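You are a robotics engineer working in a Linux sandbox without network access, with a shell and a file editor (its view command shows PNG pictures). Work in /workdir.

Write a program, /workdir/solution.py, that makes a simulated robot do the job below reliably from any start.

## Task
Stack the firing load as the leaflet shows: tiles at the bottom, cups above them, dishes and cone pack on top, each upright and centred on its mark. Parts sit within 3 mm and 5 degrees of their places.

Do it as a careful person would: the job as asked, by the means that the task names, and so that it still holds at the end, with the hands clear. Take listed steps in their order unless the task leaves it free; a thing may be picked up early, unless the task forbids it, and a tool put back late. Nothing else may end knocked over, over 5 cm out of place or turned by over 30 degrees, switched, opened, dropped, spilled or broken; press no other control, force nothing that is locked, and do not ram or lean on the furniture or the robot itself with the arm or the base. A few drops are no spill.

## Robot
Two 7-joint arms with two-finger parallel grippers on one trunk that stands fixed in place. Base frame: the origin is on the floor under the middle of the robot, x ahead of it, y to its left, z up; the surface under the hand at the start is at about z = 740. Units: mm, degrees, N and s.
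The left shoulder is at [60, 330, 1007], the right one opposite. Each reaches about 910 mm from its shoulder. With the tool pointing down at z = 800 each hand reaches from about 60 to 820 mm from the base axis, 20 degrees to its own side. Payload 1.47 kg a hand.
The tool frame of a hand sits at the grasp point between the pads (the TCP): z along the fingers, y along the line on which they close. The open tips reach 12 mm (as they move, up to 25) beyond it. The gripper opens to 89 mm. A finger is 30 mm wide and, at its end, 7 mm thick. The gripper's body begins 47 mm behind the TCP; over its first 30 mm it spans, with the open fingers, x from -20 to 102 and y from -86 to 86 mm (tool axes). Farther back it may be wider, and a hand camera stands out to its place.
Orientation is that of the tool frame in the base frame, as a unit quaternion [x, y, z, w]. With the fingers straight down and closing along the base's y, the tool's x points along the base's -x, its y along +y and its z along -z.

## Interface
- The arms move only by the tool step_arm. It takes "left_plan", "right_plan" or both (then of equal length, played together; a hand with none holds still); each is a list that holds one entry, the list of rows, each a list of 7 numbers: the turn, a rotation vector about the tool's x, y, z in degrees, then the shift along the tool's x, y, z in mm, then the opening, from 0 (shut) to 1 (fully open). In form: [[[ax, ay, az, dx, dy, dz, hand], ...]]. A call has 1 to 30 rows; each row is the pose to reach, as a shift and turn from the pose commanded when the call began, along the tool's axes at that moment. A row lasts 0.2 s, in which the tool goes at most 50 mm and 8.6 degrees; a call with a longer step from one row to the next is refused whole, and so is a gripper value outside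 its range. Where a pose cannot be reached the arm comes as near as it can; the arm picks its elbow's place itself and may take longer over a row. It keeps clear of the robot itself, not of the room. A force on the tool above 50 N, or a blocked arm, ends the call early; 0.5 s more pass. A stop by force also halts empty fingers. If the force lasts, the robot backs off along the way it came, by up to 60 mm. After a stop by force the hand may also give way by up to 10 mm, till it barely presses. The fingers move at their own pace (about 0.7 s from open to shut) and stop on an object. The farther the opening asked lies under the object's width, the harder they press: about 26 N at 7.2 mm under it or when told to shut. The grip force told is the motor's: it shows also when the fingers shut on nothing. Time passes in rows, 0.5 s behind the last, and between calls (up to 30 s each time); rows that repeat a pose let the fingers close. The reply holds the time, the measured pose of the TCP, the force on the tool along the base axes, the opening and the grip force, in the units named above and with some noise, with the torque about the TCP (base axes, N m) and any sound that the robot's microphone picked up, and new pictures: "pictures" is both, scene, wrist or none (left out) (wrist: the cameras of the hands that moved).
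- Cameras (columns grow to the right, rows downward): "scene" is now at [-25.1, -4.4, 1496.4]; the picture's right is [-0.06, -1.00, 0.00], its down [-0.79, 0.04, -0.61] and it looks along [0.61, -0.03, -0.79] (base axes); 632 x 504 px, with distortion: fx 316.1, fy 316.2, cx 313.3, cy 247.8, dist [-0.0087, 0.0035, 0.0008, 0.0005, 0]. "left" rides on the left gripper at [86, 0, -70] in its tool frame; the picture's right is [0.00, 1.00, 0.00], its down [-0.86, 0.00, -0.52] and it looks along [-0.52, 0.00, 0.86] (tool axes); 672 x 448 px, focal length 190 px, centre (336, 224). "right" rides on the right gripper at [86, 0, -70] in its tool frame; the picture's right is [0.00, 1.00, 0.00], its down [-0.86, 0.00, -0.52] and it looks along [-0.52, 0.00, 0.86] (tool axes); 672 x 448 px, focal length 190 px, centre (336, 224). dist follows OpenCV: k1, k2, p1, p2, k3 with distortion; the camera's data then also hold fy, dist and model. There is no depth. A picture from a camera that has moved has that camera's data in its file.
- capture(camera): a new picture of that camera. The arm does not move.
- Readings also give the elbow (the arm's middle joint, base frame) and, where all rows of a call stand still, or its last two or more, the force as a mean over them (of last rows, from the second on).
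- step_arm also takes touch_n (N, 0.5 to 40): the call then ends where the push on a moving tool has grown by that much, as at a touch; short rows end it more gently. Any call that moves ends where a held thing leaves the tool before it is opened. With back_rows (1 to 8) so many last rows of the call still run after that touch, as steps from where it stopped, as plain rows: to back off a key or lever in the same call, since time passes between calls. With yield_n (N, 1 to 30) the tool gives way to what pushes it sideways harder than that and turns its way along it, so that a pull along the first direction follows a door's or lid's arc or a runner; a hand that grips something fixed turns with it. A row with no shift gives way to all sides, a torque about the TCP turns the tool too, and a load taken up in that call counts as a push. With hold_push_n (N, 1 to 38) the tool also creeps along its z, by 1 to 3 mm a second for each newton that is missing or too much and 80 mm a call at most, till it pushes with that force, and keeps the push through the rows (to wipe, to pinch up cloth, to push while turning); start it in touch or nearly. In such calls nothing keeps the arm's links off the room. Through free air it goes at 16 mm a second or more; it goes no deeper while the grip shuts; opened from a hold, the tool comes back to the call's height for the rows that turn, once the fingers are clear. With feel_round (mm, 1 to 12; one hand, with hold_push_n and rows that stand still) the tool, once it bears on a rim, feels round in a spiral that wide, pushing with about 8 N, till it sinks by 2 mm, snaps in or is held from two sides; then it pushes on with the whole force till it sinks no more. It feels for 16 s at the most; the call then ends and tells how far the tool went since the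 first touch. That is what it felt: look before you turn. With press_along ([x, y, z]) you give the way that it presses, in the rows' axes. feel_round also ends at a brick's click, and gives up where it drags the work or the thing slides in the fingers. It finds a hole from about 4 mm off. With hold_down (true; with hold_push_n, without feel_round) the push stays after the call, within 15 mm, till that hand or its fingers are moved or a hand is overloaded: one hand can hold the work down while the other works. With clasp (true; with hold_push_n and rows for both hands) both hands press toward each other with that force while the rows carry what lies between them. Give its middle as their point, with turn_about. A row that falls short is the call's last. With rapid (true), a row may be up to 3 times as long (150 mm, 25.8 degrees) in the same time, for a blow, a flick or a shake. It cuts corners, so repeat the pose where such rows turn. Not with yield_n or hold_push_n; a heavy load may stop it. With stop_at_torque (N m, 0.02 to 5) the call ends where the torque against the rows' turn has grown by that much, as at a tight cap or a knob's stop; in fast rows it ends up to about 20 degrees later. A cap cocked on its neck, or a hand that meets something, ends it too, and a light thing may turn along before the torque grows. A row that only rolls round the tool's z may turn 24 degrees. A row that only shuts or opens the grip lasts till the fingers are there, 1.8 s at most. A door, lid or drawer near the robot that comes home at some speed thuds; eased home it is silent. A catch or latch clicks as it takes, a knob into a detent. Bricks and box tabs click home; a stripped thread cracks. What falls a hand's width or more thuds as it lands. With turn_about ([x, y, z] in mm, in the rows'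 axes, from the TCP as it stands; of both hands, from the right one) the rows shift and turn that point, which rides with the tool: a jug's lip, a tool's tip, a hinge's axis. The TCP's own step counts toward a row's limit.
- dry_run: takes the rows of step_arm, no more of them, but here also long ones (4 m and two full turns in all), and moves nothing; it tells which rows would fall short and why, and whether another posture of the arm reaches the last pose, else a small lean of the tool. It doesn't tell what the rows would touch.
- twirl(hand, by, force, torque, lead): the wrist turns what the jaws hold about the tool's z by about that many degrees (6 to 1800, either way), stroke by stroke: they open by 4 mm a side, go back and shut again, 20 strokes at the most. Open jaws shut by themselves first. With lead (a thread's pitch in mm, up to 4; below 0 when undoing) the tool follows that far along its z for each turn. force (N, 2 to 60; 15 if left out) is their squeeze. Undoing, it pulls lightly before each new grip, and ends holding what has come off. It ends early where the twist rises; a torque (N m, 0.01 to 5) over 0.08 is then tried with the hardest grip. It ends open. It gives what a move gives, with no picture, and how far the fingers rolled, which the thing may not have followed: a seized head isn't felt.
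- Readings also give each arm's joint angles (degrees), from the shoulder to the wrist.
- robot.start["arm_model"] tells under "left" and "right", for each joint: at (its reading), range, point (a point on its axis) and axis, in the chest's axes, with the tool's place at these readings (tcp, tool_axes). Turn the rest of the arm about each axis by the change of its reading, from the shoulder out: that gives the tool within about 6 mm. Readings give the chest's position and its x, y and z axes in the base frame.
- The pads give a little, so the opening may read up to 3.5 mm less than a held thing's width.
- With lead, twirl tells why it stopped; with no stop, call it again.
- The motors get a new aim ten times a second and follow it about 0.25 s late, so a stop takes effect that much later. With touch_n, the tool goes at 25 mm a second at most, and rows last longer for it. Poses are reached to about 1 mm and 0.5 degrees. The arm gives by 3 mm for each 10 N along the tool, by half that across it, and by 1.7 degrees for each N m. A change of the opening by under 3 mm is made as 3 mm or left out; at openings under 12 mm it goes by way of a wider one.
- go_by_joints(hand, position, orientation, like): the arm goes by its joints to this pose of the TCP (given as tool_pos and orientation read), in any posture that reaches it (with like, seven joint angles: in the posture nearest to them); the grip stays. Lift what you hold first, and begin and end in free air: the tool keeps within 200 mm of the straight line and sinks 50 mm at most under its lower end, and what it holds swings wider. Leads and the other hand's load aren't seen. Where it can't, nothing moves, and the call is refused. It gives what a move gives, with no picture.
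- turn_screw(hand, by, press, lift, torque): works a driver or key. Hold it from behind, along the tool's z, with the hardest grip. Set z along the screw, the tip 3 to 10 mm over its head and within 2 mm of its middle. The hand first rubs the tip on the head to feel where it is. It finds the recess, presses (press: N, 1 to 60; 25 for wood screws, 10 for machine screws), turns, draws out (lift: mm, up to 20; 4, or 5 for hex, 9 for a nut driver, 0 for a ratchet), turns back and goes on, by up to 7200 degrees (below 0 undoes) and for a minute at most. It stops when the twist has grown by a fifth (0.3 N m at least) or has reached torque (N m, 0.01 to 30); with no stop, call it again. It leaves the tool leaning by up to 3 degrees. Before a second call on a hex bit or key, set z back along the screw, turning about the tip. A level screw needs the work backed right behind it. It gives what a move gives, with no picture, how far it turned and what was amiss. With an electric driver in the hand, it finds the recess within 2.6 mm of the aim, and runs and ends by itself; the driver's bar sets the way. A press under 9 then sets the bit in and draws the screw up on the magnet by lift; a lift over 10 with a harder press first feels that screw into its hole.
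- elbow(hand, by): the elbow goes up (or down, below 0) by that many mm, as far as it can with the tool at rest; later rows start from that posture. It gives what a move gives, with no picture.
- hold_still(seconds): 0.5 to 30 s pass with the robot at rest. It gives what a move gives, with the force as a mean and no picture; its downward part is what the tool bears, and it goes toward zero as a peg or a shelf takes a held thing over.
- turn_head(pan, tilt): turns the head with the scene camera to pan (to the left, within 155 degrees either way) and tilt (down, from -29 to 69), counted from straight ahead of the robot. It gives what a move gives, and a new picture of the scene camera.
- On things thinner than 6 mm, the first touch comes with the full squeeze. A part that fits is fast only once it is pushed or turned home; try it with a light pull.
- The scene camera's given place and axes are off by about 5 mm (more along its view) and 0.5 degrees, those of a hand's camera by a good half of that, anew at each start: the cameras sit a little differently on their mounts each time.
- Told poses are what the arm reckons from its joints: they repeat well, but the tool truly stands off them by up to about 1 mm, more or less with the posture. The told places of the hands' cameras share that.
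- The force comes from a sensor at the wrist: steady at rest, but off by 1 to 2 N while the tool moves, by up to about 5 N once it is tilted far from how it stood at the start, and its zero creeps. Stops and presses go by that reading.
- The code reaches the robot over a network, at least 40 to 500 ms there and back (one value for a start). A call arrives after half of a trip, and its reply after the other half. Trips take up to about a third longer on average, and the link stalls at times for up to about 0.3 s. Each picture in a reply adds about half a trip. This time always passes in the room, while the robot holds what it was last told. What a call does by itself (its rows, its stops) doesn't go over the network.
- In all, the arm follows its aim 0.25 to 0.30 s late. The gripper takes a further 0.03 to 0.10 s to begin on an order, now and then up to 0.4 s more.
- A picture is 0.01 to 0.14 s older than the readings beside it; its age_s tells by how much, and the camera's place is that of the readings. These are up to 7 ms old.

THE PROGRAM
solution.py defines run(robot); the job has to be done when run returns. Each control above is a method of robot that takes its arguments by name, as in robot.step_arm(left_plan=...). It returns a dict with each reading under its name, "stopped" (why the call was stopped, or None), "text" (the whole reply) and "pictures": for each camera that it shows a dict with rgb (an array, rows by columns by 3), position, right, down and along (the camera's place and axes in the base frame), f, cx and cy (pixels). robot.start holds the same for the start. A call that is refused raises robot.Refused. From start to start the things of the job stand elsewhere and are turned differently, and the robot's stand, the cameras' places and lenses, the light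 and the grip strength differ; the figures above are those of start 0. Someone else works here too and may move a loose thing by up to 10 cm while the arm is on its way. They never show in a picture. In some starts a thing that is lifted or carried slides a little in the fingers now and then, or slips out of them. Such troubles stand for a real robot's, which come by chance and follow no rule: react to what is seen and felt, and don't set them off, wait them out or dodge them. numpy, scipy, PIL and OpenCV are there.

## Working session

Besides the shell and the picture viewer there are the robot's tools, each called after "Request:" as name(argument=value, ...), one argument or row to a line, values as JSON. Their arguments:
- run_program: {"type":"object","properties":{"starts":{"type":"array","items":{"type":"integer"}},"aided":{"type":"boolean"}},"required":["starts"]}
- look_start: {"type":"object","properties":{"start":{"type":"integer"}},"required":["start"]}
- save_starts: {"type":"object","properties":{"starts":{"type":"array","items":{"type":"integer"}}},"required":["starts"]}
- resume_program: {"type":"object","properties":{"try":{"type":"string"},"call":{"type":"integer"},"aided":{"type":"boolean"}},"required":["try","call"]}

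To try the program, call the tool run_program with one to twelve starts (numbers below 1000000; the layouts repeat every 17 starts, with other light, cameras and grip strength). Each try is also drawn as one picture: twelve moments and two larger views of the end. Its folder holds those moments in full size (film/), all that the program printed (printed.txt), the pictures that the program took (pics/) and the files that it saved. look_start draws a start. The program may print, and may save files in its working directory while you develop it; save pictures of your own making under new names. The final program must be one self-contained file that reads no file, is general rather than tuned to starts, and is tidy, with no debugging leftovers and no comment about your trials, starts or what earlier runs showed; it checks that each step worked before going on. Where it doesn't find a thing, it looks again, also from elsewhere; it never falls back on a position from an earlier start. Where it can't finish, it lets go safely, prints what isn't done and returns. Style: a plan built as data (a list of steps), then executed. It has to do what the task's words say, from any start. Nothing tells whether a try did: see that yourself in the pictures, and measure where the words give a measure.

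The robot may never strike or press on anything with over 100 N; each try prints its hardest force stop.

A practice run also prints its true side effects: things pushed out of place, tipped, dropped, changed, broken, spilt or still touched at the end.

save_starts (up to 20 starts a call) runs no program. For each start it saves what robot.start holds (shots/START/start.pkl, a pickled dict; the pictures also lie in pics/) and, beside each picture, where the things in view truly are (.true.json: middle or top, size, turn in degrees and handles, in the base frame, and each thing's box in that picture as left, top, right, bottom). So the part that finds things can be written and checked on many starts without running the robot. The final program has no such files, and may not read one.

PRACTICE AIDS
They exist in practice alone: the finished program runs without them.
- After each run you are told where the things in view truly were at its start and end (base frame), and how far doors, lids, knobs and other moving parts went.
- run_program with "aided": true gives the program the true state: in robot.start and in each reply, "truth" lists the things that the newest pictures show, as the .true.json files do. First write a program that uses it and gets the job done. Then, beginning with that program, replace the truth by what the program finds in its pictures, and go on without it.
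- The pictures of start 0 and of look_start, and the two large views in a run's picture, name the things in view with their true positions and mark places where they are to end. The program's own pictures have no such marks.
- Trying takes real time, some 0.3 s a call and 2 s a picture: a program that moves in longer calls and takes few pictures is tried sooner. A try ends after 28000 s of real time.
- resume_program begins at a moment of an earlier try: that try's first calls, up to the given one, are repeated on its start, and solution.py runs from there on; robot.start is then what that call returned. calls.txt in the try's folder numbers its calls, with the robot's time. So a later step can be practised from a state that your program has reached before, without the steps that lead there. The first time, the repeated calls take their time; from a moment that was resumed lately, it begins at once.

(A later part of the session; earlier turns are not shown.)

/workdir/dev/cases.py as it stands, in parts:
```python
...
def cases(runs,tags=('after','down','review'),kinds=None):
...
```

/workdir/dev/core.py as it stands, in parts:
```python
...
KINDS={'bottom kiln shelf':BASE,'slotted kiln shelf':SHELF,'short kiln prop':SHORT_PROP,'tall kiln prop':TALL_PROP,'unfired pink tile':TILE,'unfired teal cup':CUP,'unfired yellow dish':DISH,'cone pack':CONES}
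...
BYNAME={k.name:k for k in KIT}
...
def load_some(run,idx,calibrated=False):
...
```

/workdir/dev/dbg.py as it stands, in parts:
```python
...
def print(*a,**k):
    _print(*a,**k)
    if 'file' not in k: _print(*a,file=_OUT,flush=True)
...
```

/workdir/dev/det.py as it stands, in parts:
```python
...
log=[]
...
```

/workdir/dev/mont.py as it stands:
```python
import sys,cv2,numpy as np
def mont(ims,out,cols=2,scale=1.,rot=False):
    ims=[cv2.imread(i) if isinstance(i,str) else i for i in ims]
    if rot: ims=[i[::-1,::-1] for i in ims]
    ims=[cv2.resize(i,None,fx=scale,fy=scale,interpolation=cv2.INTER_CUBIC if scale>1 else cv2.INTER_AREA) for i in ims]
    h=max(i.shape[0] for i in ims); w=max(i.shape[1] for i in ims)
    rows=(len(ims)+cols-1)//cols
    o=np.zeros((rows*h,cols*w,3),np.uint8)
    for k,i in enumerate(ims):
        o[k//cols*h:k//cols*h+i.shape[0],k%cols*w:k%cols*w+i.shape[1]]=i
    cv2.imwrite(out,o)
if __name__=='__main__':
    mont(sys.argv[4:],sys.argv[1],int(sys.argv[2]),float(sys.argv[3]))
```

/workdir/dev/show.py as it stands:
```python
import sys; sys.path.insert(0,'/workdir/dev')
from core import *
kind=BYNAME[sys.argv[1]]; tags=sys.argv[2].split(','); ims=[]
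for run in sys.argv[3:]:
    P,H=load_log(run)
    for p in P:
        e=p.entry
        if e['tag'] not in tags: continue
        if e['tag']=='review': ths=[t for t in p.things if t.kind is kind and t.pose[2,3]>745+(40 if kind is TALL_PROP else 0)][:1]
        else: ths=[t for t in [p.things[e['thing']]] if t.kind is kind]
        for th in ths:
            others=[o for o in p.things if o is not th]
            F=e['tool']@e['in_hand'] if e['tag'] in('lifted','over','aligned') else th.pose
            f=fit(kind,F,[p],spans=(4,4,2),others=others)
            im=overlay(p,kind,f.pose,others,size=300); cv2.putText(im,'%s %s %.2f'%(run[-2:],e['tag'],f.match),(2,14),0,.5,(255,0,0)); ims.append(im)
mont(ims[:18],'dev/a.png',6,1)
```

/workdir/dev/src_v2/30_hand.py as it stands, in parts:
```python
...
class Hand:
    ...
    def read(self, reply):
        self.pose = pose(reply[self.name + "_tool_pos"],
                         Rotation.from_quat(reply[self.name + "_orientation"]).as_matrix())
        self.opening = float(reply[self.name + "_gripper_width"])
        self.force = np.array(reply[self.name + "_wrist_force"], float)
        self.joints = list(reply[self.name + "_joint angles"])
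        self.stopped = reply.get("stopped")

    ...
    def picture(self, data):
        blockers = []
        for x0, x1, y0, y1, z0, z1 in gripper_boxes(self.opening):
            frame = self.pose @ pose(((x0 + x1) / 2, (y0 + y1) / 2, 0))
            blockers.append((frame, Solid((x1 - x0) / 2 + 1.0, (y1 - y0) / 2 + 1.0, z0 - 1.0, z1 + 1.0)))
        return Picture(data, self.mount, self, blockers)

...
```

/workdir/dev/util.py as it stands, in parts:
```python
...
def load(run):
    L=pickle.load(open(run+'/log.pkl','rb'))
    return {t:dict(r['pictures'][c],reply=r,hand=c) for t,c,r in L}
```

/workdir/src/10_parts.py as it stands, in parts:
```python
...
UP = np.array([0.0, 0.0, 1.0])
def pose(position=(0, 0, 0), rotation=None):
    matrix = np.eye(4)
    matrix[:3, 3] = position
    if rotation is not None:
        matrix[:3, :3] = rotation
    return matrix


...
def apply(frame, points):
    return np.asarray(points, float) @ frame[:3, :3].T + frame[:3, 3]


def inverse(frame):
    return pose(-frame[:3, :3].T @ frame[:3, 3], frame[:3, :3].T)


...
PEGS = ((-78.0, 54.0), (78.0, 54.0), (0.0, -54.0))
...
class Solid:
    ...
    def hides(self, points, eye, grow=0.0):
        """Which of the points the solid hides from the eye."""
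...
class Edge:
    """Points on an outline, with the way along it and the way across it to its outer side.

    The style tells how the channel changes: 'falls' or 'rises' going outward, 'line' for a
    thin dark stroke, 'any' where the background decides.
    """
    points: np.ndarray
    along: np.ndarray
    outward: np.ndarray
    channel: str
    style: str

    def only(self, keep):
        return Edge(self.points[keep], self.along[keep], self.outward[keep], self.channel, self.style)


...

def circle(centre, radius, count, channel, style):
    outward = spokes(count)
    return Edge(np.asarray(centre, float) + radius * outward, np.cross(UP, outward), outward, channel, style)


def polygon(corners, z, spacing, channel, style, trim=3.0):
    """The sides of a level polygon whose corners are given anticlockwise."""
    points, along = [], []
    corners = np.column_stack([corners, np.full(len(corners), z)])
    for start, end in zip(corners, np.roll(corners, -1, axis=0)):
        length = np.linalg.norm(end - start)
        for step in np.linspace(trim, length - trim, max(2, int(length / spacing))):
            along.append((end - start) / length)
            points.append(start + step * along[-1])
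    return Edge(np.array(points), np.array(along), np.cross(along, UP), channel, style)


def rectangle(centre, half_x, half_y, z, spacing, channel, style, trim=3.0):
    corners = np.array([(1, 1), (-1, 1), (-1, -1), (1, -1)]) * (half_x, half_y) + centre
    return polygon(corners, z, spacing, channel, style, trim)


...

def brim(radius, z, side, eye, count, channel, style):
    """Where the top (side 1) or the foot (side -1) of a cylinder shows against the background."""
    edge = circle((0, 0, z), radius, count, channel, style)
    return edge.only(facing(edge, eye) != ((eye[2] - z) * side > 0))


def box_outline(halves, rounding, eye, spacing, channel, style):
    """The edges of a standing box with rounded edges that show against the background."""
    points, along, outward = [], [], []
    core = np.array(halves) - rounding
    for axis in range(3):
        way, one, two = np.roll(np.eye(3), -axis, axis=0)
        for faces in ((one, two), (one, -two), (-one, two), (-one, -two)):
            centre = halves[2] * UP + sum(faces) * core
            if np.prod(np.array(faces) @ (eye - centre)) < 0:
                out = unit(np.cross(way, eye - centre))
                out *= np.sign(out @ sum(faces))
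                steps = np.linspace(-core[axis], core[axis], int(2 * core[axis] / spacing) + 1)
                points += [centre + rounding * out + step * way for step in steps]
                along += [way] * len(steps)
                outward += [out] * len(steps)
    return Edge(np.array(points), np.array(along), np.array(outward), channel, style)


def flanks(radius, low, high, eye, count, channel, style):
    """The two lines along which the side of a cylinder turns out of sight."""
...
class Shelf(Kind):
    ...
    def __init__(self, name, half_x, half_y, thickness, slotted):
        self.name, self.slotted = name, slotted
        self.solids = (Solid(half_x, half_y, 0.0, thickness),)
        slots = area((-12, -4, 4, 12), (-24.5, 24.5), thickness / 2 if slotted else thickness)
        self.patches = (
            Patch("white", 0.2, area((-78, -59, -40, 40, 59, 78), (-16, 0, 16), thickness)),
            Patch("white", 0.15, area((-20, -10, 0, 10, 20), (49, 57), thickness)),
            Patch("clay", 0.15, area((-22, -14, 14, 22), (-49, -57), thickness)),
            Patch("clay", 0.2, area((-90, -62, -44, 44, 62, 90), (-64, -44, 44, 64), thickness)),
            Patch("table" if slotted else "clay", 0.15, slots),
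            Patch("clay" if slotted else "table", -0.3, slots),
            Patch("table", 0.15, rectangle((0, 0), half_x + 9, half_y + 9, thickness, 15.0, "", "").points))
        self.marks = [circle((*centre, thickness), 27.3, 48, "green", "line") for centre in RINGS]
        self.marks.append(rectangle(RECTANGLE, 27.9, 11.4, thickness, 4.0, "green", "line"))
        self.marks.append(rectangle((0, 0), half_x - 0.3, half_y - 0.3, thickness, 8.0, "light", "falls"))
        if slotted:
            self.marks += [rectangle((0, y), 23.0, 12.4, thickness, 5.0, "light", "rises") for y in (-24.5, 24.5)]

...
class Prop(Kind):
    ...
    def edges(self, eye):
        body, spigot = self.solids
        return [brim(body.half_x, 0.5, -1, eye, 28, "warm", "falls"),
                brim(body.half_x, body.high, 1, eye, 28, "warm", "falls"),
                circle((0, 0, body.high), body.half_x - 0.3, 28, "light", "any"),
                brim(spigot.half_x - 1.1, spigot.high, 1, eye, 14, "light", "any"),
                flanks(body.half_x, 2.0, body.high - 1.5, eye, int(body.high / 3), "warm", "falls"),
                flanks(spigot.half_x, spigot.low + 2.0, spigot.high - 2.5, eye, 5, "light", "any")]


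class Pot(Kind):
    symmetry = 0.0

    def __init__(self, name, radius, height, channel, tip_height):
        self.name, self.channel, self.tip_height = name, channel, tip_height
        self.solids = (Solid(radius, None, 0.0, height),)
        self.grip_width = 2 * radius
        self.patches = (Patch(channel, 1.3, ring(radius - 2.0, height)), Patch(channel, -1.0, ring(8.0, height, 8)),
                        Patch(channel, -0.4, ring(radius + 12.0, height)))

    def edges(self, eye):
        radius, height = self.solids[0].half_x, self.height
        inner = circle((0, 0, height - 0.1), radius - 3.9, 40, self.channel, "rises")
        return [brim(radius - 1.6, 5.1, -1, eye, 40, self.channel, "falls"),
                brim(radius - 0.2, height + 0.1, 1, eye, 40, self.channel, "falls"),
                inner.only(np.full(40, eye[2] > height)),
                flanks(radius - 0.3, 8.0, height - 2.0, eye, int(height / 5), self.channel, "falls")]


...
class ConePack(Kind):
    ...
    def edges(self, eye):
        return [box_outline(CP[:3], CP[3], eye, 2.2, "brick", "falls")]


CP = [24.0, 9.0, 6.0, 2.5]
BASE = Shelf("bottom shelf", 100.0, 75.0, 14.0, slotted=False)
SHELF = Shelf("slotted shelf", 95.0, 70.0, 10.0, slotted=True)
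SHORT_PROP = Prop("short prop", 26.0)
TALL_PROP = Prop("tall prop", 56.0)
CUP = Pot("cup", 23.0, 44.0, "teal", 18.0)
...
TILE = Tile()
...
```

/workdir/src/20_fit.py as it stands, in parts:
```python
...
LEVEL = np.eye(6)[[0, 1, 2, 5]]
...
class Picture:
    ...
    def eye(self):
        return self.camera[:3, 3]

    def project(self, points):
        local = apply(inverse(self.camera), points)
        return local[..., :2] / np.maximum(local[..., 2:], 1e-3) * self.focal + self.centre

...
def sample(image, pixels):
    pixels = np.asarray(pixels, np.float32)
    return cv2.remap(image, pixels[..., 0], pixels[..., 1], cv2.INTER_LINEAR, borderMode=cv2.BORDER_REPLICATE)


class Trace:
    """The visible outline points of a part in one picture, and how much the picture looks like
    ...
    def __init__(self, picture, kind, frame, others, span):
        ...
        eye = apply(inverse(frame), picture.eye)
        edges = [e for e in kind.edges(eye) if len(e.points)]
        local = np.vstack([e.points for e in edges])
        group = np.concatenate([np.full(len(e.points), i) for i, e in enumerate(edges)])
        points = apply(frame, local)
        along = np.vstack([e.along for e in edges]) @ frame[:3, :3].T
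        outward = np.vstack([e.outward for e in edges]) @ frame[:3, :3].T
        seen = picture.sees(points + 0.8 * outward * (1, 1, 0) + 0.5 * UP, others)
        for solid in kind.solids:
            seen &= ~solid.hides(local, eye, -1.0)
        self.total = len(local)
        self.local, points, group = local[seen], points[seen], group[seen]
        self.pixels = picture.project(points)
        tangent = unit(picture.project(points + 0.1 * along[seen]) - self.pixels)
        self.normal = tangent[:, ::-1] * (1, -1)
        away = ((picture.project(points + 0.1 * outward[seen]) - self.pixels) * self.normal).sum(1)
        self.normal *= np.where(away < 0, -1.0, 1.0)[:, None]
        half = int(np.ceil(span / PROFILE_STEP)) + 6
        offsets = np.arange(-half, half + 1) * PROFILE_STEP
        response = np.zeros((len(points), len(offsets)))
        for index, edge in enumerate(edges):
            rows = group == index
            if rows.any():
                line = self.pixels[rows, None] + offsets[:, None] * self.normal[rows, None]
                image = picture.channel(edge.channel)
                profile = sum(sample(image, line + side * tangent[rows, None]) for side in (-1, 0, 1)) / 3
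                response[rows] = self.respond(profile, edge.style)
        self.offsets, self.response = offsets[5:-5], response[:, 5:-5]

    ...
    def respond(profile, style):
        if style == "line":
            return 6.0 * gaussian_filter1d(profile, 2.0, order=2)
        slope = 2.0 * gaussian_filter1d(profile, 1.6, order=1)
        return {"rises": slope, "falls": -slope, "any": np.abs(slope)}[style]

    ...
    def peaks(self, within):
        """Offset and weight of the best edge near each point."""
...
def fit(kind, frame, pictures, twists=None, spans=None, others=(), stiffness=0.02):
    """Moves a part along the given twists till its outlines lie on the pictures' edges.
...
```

```bash
cd /workdir && python3 - <<'E'
p='src/10_parts.py'; s=open(p).read()
s=s.replace('box_outline(CP[:3], CP[3], eye,','box_outline((24.0, 9.0, 5.9), 3.2, eye,').replace("CP = [24.0, 9.0, 6.0, 2.5]\n","")
open(p,'w').write(s)
E
cat > dev/tagp.py <<'E'
import sys,pickle,cv2; sys.path.insert(0,'/workdir/dev')
from mont import mont
ims=[]
for run in sys.argv[3:]:
    d=pickle.load(open(run+'/log.pkl','rb'))['log']
    es=[(i,e) for i,e in enumerate(d) if e['tag']==sys.argv[1]][eval('slice(%s)'%sys.argv[2])]
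    for i,e in es:
        im=cv2.imdecode(e['png'],1)[::-1,::-1,::-1][60:400,136:536].copy(); cv2.putText(im,'%s %d'%(run[-2:],i),(2,14),0,.5,(255,0,0)); ims.append(im)
mont(ims[:12],'/workdir/dev/a.png',4,1)
E
python3 dev/tagp.py review 0,4 runs/012_start43 runs/012_start36 runs/012_start39
```

```text
(no output)
```

View /workdir/dev/a.png

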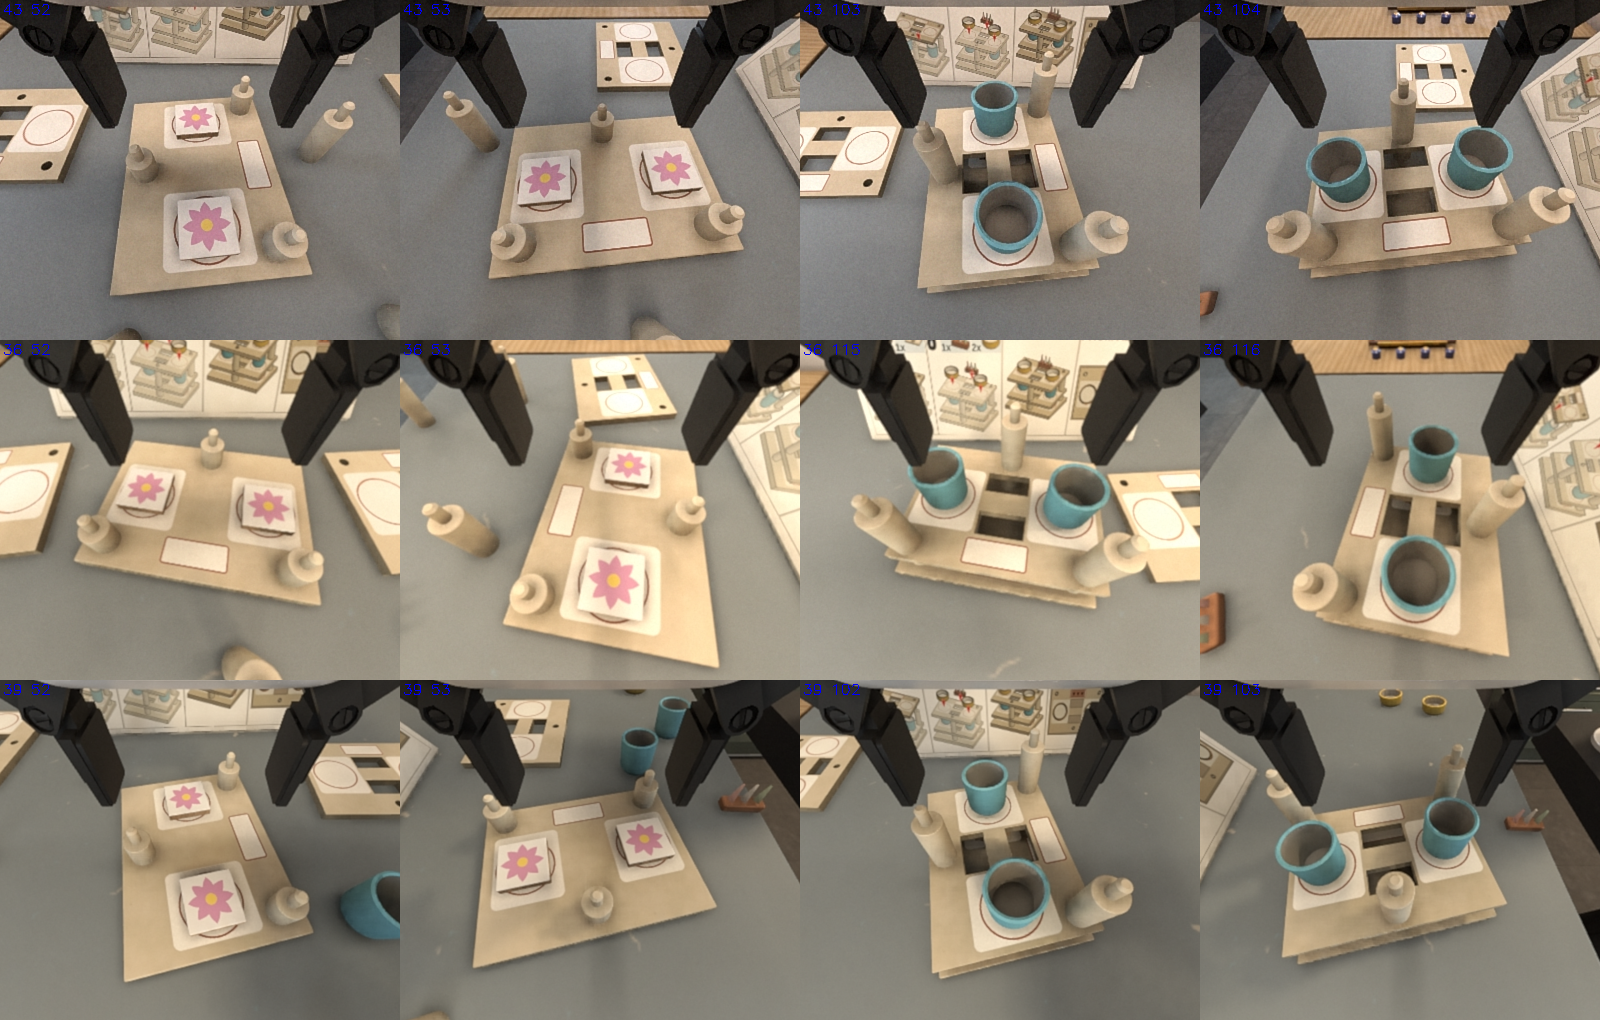

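```bash
cd /workdir && cat > dev/pres.py <<'E'
import sys; sys.path.insert(0,'/workdir/dev')
from cases import *
import core,collections
C=list(cases(sorted(glob.glob('runs/012_*')),tags=('after','review'),kinds=[SHORT_PROP,TALL_PROP,TILE,CUP]))
G={}
for p,th,shelf,loc,yaw,M in C:
    if id(p) not in G: G[id(p)]=fit(shelf.kind,shelf.pose,[p],LEVEL[[0,1,3,2]],spans=(4,4,2),others=[o for o in p.things if o is not shelf])
old=Prop.edges
def both(self,eye):
    body,spigot=self.solids
    return [brim(12,0.5,-1,eye,28,'light','any'),circle((0,0,body.high),11.7,28,'light','any'),brim(3.4,spigot.high,1,eye,14,'light','any'),
        flanks(12,2.,body.high-1.5,eye,int(body.high/3),'light','any'),flanks(4.5,spigot.low+2,spigot.high-2.5,eye,5,'light','any')]
for name,f_ in (('old',old),('light',both)):
    Prop.edges=f_; R=collections.defaultdict(list)
    for p,th,shelf,loc,yaw,M in C:
        g=G[id(p)]; others=[o for o in p.things if o is not th]
        if isinstance(th.kind,Prop):
            spot=min(PEGS,key=lambda s:np.linalg.norm(loc-s))
            f=fit(th.kind,g.pose@pose((*spot,shelf.kind.height)),[p],spans=(1.5,1.5),others=others)
            m=apply(inverse(g.pose),f.pose[:3,3])[:2]
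            if f.seen>.3: R[th.kind.name,p.entry['tag']].append([f.match,*(M@[*(m-loc),0])[:2]])
        elif p.entry['tag']=='after':
            k=SHORT_PROP if th.kind is TILE else TALL_PROP
            for spot in PEGS:
                f=fit(k,g.pose@pose((*spot,shelf.kind.height)),[p],spans=(1.5,1.5),others=[th])
                if f.seen>.3: R[k.name,'absent'].append([f.match,0,0])
    for k in sorted(R):
        A=np.array(R[k]); print(name,k,len(A),np.percentile(A[:,0],[0,5,25,50,75,95,100]),'mean',A.mean(0)[1:],'sd',A.std(0)[1:],'max',np.abs(A).max(0)[1:])
E
OMP_NUM_THREADS=1 python3 dev/pres.py
```

```text
old ('short prop', 'absent') 56 [0.04 0.06 0.11 0.14 0.19 0.24 0.31] mean [0. 0.] sd [0. 0.] max [0. 0.]
old ('short prop', 'after') 36 [0.33 0.37 0.44 0.47 0.51 0.63 0.75] mean [ 0.41 -0.21] sd [0.61 0.43] max [2.11 1.01]
old ('short prop', 'review') 72 [0.22 0.41 0.5  0.55 0.6  0.7  0.77] mean [0.4  0.04] sd [0.52 0.49] max [1.69 1.3 ]
old ('tall prop', 'absent') 65 [0.03 0.05 0.11 0.16 0.21 0.32 0.77] mean [0. 0.] sd [0. 0.] max [0. 0.]
old ('tall prop', 'after') 33 [0.35 0.36 0.44 0.5  0.58 0.68 0.72] mean [ 0.13 -0.15] sd [0.62 0.51] max [1.61 1.01]
old ('tall prop', 'review') 67 [0.34 0.45 0.55 0.61 0.7  0.85 0.91] mean [0.7  0.08] sd [0.72 0.66] max [2.3  1.58]
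light ('short prop', 'absent') 56 [0.09 0.11 0.17 0.21 0.25 0.34 0.43] mean [0. 0.] sd [0. 0.] max [0. 0.]
light ('short prop', 'after') 36 [0.56 0.59 0.68 0.77 0.84 0.95 0.96] mean [ 0.31 -0.21] sd [0.55 0.44] max [1.71 1.  ]
light ('short prop', 'review') 72 [0.65 0.67 0.75 0.84 0.91 0.96 1.  ] mean [0.27 0.02] sd [0.46 0.48] max [1.19 1.3 ]
light ('tall prop', 'absent') 64 [0.05 0.11 0.18 0.23 0.32 0.47 0.86] mean [0. 0.] sd [0. 0.] max [0. 0.]
light ('tall prop', 'after') 33 [0.55 0.61 0.74 0.78 0.83 0.89 0.93] mean [-0.04 -0.14] sd [0.54 0.52] max [1.48 1.4 ]
light ('tall prop', 'review') 67 [0.66 0.72 0.78 0.86 0.9  0.94 0.98] mean [0.54 0.05] sd [0.69 0.61] max [2.22 1.46]
```

```bash
cd /workdir && python3 - <<'E'
p='src/20_fit.py'; s=open(p).read()
s=s.replace('''                line = self.pixels[rows, None] + offsets[:, None] * self.normal[rows, None]
                image = picture.channel(edge.channel)
                profile = sum(sample(image, line + side * tangent[rows, None]) for side in (-1, 0, 1)) / 3
                response[rows] = self.respond(profile, edge.style)
''','''                line = self.pixels[rows, None] + offsets[:, None] * self.normal[rows, None]
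                lines = [line + side * tangent[rows, None] for side in (-1, 0, 1)]
                response[rows] = np.max([self.respond(sum(sample(picture.channel(channel), l) for l in lines) / 3, style)
                                         for channel, style in edge.cues], axis=0)
''')
open(p,'w').write(s)
p='src/10_parts.py'; s=open(p).read()
import re
s=s.replace('''    The style tells how the channel changes: 'falls' or 'rises' going outward, 'line' for a
    thin dark stroke, 'any' where the background decides.
''','''    Each cue is a channel and how it changes there: 'falls' or 'rises' going outward, 'line'
    for a thin dark stroke, 'any' where the background decides.
''')
s=s.replace('''    channel: str
    style: str
''','''    cues: tuple
''').replace("self.outward[keep], self.channel, self.style)","self.outward[keep], self.cues)")
s=s.replace("def circle(centre, radius, count, channel, style)","def circle(centre, radius, count, *cues)")
s=s.replace("outward, channel, style)","outward, cues)")
s=s.replace("def polygon(corners, z, spacing, channel, style, trim","def polygon(corners, z, spacing, *cues, trim").replace("np.cross(along, UP), channel, style)","np.cross(along, UP), cues)")
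s=s.replace("z, spacing, channel, style, trim=3.0):\n    corners = np.array([(1, 1)","z, spacing, *cues):\n    corners = np.array([(1, 1)").replace("polygon(corners, z, spacing, channel, style, trim)","polygon(corners, z, spacing, *cues)")
s=s.replace("eye, count, channel, style)","eye, count, *cues)").replace("radius, count, channel, style)","radius, count, *cues)")
s=s.replace("eye, spacing, channel, style)","eye, spacing, *cues)").replace("np.array(outward), channel, style)","np.array(outward), cues)")
s=s.replace(', "", "").points',').points')
s=re.sub(r', ("\w+"|self\.channel), ("(?:falls|rises|line|any)")',r', (\1, \2)',s)
a=s.index('        return [brim(body.half_x'); b=s.index('class Pot')
s=s[:a]+'''        hue, shade = ("warm", "falls"), ("light", "any")
        return [brim(body.half_x, 0.2, -1, eye, 28, hue, shade),
                brim(body.half_x, body.high - 0.3, 1, eye, 28, hue, shade),
                circle((0, 0, body.high - 0.3), body.half_x - 0.3, 28, shade),
                brim(spigot.half_x - 1.1, spigot.high - 0.3, 1, eye, 14, shade),
                flanks(body.half_x, 2.0, body.high - 1.5, eye, int(body.high / 3), hue, shade),
                flanks(spigot.half_x, spigot.low + 2.0, spigot.high - 2.5, eye, 5, shade)]


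'''+s[b:]
open(p,'w').write(s)
p='dev/pres.py'; s=open(p).read()
s=s.replace("(('old',old),('light',both))","(('old',old),)")
s+='''
R=collections.defaultdict(list)
for run in sorted(glob.glob('runs/012_*')):
    d=pickle.load(open(run+'/log.pkl','rb'))['log']
    for p in load_some(run,[i for i,e in enumerate(d) if e['tag'] in('hover','round','gripped')],True)[0]:
        th=p.things[p.entry['thing']]; others=[o for o in p.things if o is not th]
        ts=[t for t in p.truth if KINDS.get(t['name']) is th.kind and np.linalg.norm(t['centre'][:2]-th.pose[:2,3])<8]
        sp=8 if p.entry['tag']=='hover' else 4
        f=fit(th.kind,th.pose,[p],spans=(sp,sp,sp/2),others=others)
        if ts: R[th.kind.name,p.entry['tag']].append([f.match,*(p.entry['tool'][:3,:3].T@[*(f.pose[:2,3]-ts[0]['centre'][:2]),0])[:2]])
        else: print('gone',th.kind.name,p.entry['tag'],round(f.match,2),round(f.seen,2))
for k in sorted(R):
    A=np.array(R[k]); print(k,len(A),np.percentile(A[:,0],[0,5,50]),'mean',A.mean(0)[1:],'sd',A.std(0)[1:],'max',np.abs(A).max(0)[1:])
'''
open(p,'w').write(s)
E
grep -n '"falls"\|"rises"\|"line"' src/10_parts.py | head -20; export OMP_NUM_THREADS=1; python3 dev/pres.py > /tmp/a.txt & python3 dev/det.py 0 2 | cut -c1-250; wait; cat /tmp/a.txt
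```

```text
302:        self.marks = [circle((*centre, thickness), 27.3, 48, ("green", "line")) for centre in RINGS]
303:        self.marks.append(rectangle(RECTANGLE, 27.9, 11.4, thickness, 4.0, ("green", "line")))
304:        self.marks.append(rectangle((0, 0), half_x - 0.3, half_y - 0.3, thickness, 8.0, ("light", "falls")))
306:            self.marks += [rectangle((0, y), 23.0, 12.4, thickness, 5.0, ("light", "rises")) for y in (-24.5, 24.5)]
326:        hue, shade = ("warm", "falls"), ("light", "any")
347:        inner = circle((0, 0, height - 0.1), radius - 3.9, 40, (self.channel, "rises"))
348:        return [brim(radius - 1.6, 5.1, -1, eye, 40, (self.channel, "falls")),
349:                brim(radius - 0.2, height + 0.1, 1, eye, 40, (self.channel, "falls")),
351:                flanks(radius - 0.3, 8.0, height - 2.0, eye, int(height / 5), (self.channel, "falls"))]
365:        self.marks = [rectangle((0, 0), 23.0, 23.0, self.height, 3.5, ("light", "falls")),
366:                      polygon(star, self.height, 2.5, ("pink", "falls"), trim=2.3),
367:                      circle((0, 0, self.height), 4.6, 12, ("yellow", "falls"))]
382:        return [box_outline((24.0, 9.0, 5.9), 3.2, eye, 2.2, ("brick", "falls"))]
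== 1 z 740.5 16 21.6s worst [1.44 0.46]
    botto (0.92, 0.49)/(0.69, 0.22) slott (0.93, 0.41)/(0.6, 0.14) short (1.03, 0.9)/(0.71, 0.61) tall  (0.93, 0.9)/ tile (0.98, 0.91)/ cup (1.1, 0.84)/ dish (1.13, 0.84)/ cone  (1.09, 0.92)/(0.64, 0.12)
== 3 z 740.4 16 26.3s worst [1.06 0.72]
    botto (0.93, 0.31)/(0.72, 0.2) slott (0.85, 0.34)/ short (1.05, 0.85)/(0.72, 0.61) tall  (0.95, 0.85)/(0.73, 0.41) tile (0.97, 0.92)/ cup (1.14, 0.72)/ dish (1.12, 0.68)/ cone  (1.09, 0.88)/(0.73, 0.69)
== 5 z 740.6 16 24.5s worst [2.37 0.4 ]
    botto (0.92, 0.27)/(0.67, 0.23) slott (0.85, 0.32)/ short (0.92, 0.84)/(0.76, 0.56) tall  (0.95, 0.82)/(0.67, 0.4) tile (0.97, 0.89)/ cup (1.13, 0.85)/ dish (1.12, 0.7)/ cone  (1.01, 0.94)/(0.68, 0.65)
== 7 z 740.4 16 19.7s worst [0.99 0.88]
    botto (0.95, 0.36)/(0.73, 0.27) slott (0.86, 0.45)/(0.61, 0.21) short (1.04, 0.81)/(0.71, 0.64) tall  (0.96, 0.93)/(0.67, 0.51) tile (0.99, 0.93)/ cup (1.13, 0.91)/ dish (1.17, 0.88)/ cone  (0.98, 0.96)/(0.66, 0.69)
== 9 z 740.2 16 17.9s worst [1.48 0.41]
    botto (0.94, 0.41)/(0.76, 0.26) slott (0.92, 0.38)/ short (1.02, 0.86)/(0.7, 0.6) tall  (0.83, 0.93)/(0.7, 0.38) tile (0.98, 0.97)/ cup (1.07, 0.78)/ dish (1.09, 1.0)/ cone  (1.01, 0.75)/(0.61, 0.31)
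== 11 z 740.5 16 18.8s worst [1.36 0.68]
    botto (0.88, 0.72)/(0.74, 0.23) slott (0.82, 0.5)/ short (1.02, 0.85)/(0.7, 0.64) tall  (0.74, 0.96)/(0.88, 0.45) tile (0.96, 0.93)/ cup (1.06, 0.88)/ dish (1.13, 0.97)/(0.62, 0.25) cone  (1.06, 0.91)/
== 13 z 740.7 16 22.9s worst [1.43 0.63]
    botto (0.95, 0.56)/(0.78, 0.31) slott (0.9, 0.48)/ short (1.01, 0.87)/(0.71, 0.6) tall  (0.92, 0.83)/(0.73, 0.53) tile (0.96, 0.86)/ cup (1.1, 0.89)/ dish (1.13, 0.91)/ cone  (1.11, 0.81)/(0.67, 0.71)
== 15 z 740.0 16 26.1s worst [1.02 0.53]
    botto (0.95, 0.54)/(0.75, 0.26) slott (0.89, 0.45)/ short (1.06, 0.94)/(0.71, 0.56) tall  (0.95, 0.84)/(0.71, 0.5) tile (0.98, 0.97)/ cup (1.1, 0.87)/ dish (1.11, 0.99)/ cone  (1.0, 0.7)/(0.68, 0.71)
old ('short prop', 'absent') 56 [0.07 0.11 0.17 0.21 0.27 0.38 0.46] mean [0. 0.] sd [0. 0.] max [0. 0.]
old ('short prop', 'after') 36 [0.6  0.64 0.69 0.79 0.83 0.92 0.96] mean [ 0.17 -0.19] sd [0.48 0.43] max [1.22 0.91]
old ('short prop', 'review') 72 [0.63 0.71 0.78 0.86 0.94 0.98 1.  ] mean [0.1  0.02] sd [0.44 0.46] max [1.06 1.28]
old ('tall prop', 'absent') 64 [0.08 0.09 0.17 0.23 0.33 0.47 0.9 ] mean [0. 0.] sd [0. 0.] max [0. 0.]
old ('tall prop', 'after') 33 [0.58 0.61 0.74 0.81 0.85 0.91 0.95] mean [-0.05 -0.14] sd [0.52 0.5 ] max [1.2  1.36]
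old ('tall prop', 'review') 67 [0.71 0.75 0.83 0.88 0.94 0.97 0.99] mean [0.37 0.05] sd [0.58 0.55] max [1.66 1.29]
gone tile round 0.08 1.0
gone cup hover 0.04 0.82
gone short prop hover 0.22 0.93
gone slotted shelf hover 0.27 0.84
gone cup hover 0.01 0.83
gone cup hover 0.0 0.83
('cone pack', 'gripped') 9 [0.62 0.64 0.74] mean [0.5  0.46] sd [0.96 0.72] max [2.41 1.51]
('cone pack', 'hover') 12 [0.6  0.64 0.86] mean [0.08 0.14] sd [0.79 0.49] max [1.81 1.43]
('cone pack', 'round') 9 [0.74 0.8  0.94] mean [0.47 0.35] sd [0.93 0.4 ] max [2.59 1.05]
('cup', 'gripped') 25 [0.57 0.6  0.78] mean [-0.6   0.53] sd [0.88 0.72] max [2.23 2.13]
('cup', 'hover') 25 [0.82 0.89 0.94] mean [-0.58  0.63] sd [0.7  0.73] max [1.7  2.13]
('cup', 'round') 25 [0.66 0.69 0.81] mean [-0.82  0.7 ] sd [0.83 0.69] max [2.42 2.3 ]
('dish', 'gripped') 14 [0.58 0.59 0.79] mean [-0.95  0.47] sd [1.41 0.64] max [4.08 1.32]
('dish', 'hover') 14 [0.75 0.78 0.99] mean [-0.57  0.52] sd [1.08 0.52] max [2.95 1.55]
('dish', 'round') 14 [0.48 0.52 0.81] mean [-1.06  0.61] sd [1.59 0.52] max [4.45 1.65]
('short prop', 'gripped') 36 [0.61 0.66 0.82] mean [-0.06  0.45] sd [0.73 0.71] max [1.54 2.11]
('short prop', 'hover') 36 [0.73 0.79 0.91] mean [-0.    0.24] sd [0.62 0.71] max [1.59 1.8 ]
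('short prop', 'round') 36 [0.65 0.76 0.86] mean [-0.    0.36] sd [0.69 0.69] max [1.6  1.51]
('slotted shelf', 'gripped') 24 [0.46 0.52 0.94] mean [-0.11  0.53] sd [0.8  0.86] max [1.86 2.66]
('slotted shelf', 'hover') 24 [0.74 0.91 1.  ] mean [-0.1   0.33] sd [0.81 0.78] max [1.85 2.16]
('slotted shelf', 'round') 24 [0.39 0.44 0.96] mean [-0.23  0.48] sd [0.78 0.82] max [1.79 2.39]
('tall prop', 'gripped') 33 [0.69 0.73 0.84] mean [-0.06  0.46] sd [0.7  0.61] max [1.51 1.8 ]
('tall prop', 'hover') 33 [0.78 0.81 0.88] mean [-0.16  0.19] sd [0.79 0.55] max [2.08 1.34]
('tall prop', 'round') 33 [0.75 0.79 0.9 ] mean [-0.31  0.37] sd [0.76 0.55] max [2.02 1.66]
('tile', 'gripped') 24 [0.86 0.86 0.91] mean [-0.02  0.55] sd [0.61 0.72] max [1.66 2.31]
('tile', 'hover') 25 [1. 1. 1.] mean [-0.08  0.36] sd [0.62 0.79] max [1.27 2.13]
('tile', 'round') 24 [0.77 0.89 0.92] mean [-0.11  0.53] sd [0.67 0.76] max [1.53 2.32]
```

```bash
cd /workdir && OMP_NUM_THREADS=1 python3 dev/show.py dish hover,round,down runs/012_start38 runs/012_start39 runs/012_start41
```

```text
(no output)
```

View /workdir/dev/a.png

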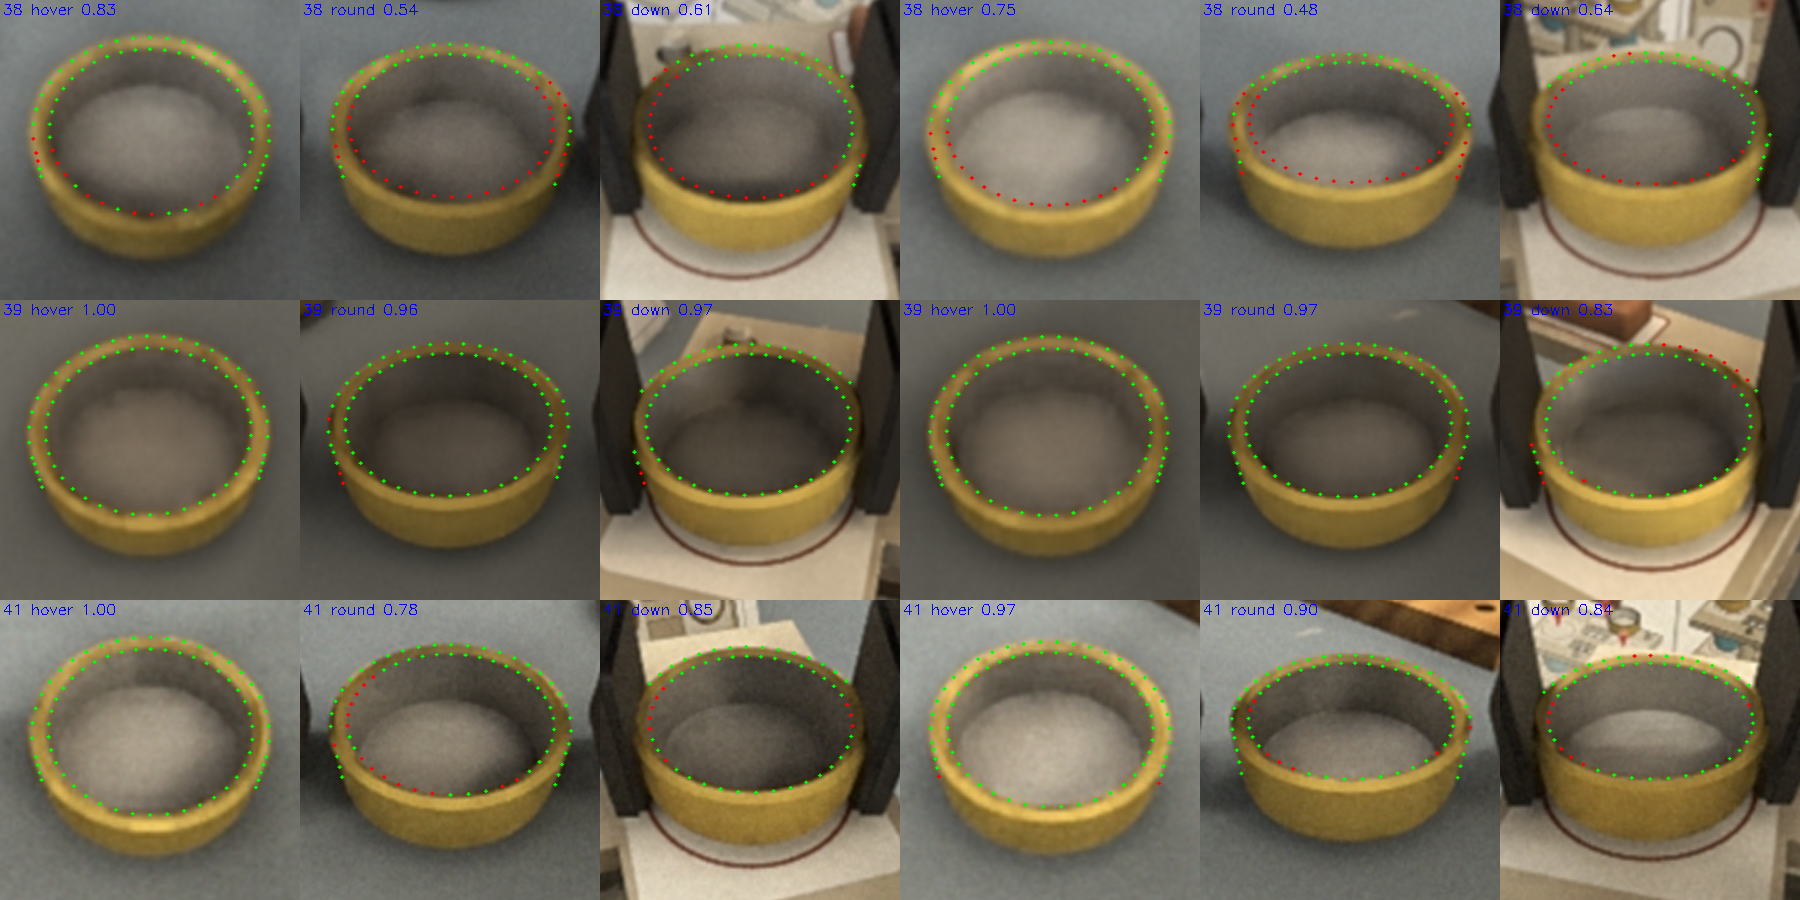

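```bash
cd /workdir && python3 - <<'E'
p='src/20_fit.py'; s=open(p).read()
s=s.replace("        for solid in kind.solids:\n            seen &= ~solid.hides(local, eye, -1.0)","        for solid in kind.solids if len(kind.solids) > 1 else ():\n            seen &= ~solid.hides(local, eye, -1.5)")
open(p,'w').write(s)
E
cat > dev/potshape.py <<'E'
import sys; sys.path.insert(0,'/workdir/dev')
from cases import *
import core,collections
kind=BYNAME[sys.argv[1]]
C=list(cases(sorted(glob.glob('runs/012_*')),kinds=[kind]))
G=[fit(shelf.kind,shelf.pose,[p],LEVEL[[0,1,3,2]],spans=(4,4,2),others=[o for o in p.things if o is not shelf]) for p,th,shelf,loc,yaw,M in C]
r,h=kind.solids[0].half_x,kind.height
Q=np.array([r-1.6,5.1,r-.2,h+.1,r-3.9,h-.1,r-.3]); Q0=Q.copy()
def edges(self,eye):
    cue=(self.channel,'falls'); inner=circle((0,0,Q[5]),Q[4],40,(self.channel,'rises'))
    return [brim(Q[0],Q[1],-1,eye,40,cue),brim(Q[2],Q[3],1,eye,40,cue),inner.only(np.full(40,eye[2]>h)),flanks(Q[6],8.,h-2.,eye,int(h/5),cue)]
Pot.edges=edges
for it in range(5):
    R=collections.defaultdict(list); HH=np.zeros((7,7)); bb=np.zeros(7)
    for (p,th,shelf,loc,yaw,M),g in zip(C,G):
        others=[o for o in p.things if o is not th]
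        f=fit(kind,g.pose@inverse(shelf.pose)@th.pose,[p],spans=(4,4,2),others=others)
        m=apply(inverse(g.pose),f.pose[:3,3])[:2]
        R[p.entry['tag']].append([*(M@[*(m-loc),0])[:2],f.match])
        t=Trace(p,kind,f.pose,others,4.); off,w=t.peaks(2.); L=t.local; rad=np.hypot(L[:,0],L[:,1]); out=np.c_[L[:,:2]/rad[:,None],0*rad]
        d=lambda v:((p.project(apply(f.pose,L+.01*v))-t.pixels)*t.normal).sum(1)/.01
        dr,dz=d(out),d(UP); J=np.zeros((len(L),9))
        for i in range(3):
            k=np.isclose(rad,Q[2*i])&np.isclose(L[:,2],Q[2*i+1]); J[k,2*i]=dr[k]; J[k,2*i+1]=dz[k]
        k=np.isclose(rad,Q[6])&~J.any(1); J[k,6]=dr[k]
        J[:,7]=d(np.array([1.,0,0])); J[:,8]=d(np.array([0,1.,0]))
        W=w/(1+off**2); H_=J.T@(W[:,None]*J); b_=J.T@(W*off)
        e=f.pose[:3,:3].T@g.pose[:3,:3]@[*(loc-m),0]; H_[7:,7:]+=20*np.eye(2); b_[7:]+=20*e[:2]
        K=np.linalg.solve(H_[7:,7:],np.c_[H_[7:,:7],b_[7:]]); HH+=H_[:7,:7]-H_[:7,7:]@K[:,:7]; bb+=b_[:7]-H_[:7,7:]@K[:,7]
    if it in(0,4):
        print(kind.name,Q-[r,0,r,h,r,h,r])
        for k in sorted(R):
            A=np.array(R[k]); print('  ',k,len(A),'mean',A.mean(0),'sd',A.std(0)[:2],'max',np.abs(A).max(0)[:2])
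    Q+=np.linalg.solve(HH+5*np.eye(7),bb)
E
export OMP_NUM_THREADS=1; python3 dev/potshape.py cup > /tmp/a.txt & python3 dev/potshape.py dish; wait; cat /tmp/a.txt
```

```text
dish [-1.6  5.1 -0.2  0.1 -3.9 -0.1 -0.3]
   after 14 mean [ 0.13 -0.06  0.98] sd [0.52 0.24] max [1.34 0.53]
   down 14 mean [ 0.18 -0.03  0.88] sd [0.55 0.22] max [1.42 0.47]
   review 28 mean [0.07 0.11 0.96] sd [0.41 0.42] max [1.35 1.4 ]
dish [-1.46  5.36 -0.17  0.27 -3.64 -0.37 -0.41]
   after 14 mean [ 0.06 -0.05  0.99] sd [0.54 0.25] max [1.37 0.56]
   down 14 mean [ 0.07 -0.05  0.95] sd [0.53 0.22] max [1.39 0.42]
   review 28 mean [-0.04  0.11  0.97] sd [0.42 0.42] max [1.29 1.4 ]
cup [-1.6  5.1 -0.2  0.1 -3.9 -0.1 -0.3]
   after 24 mean [-0.16  0.29  0.88] sd [0.51 0.34] max [1.02 1.01]
   down 24 mean [-0.35  0.23  0.76] sd [0.58 0.39] max [1.2  0.85]
   review 48 mean [-0.07 -0.02  0.9 ] sd [0.49 0.49] max [1.28 1.08]
cup [-1.98  6.28 -0.18  0.16 -3.75 -0.07 -0.92]
   after 24 mean [-0.01  0.28  0.98] sd [0.54 0.34] max [1.26 0.99]
   down 24 mean [-0.03  0.16  0.94] sd [0.56 0.36] max [1.1  0.73]
   review 48 mean [ 0.08 -0.03  0.95] sd [0.49 0.48] max [1.17 0.99]
```

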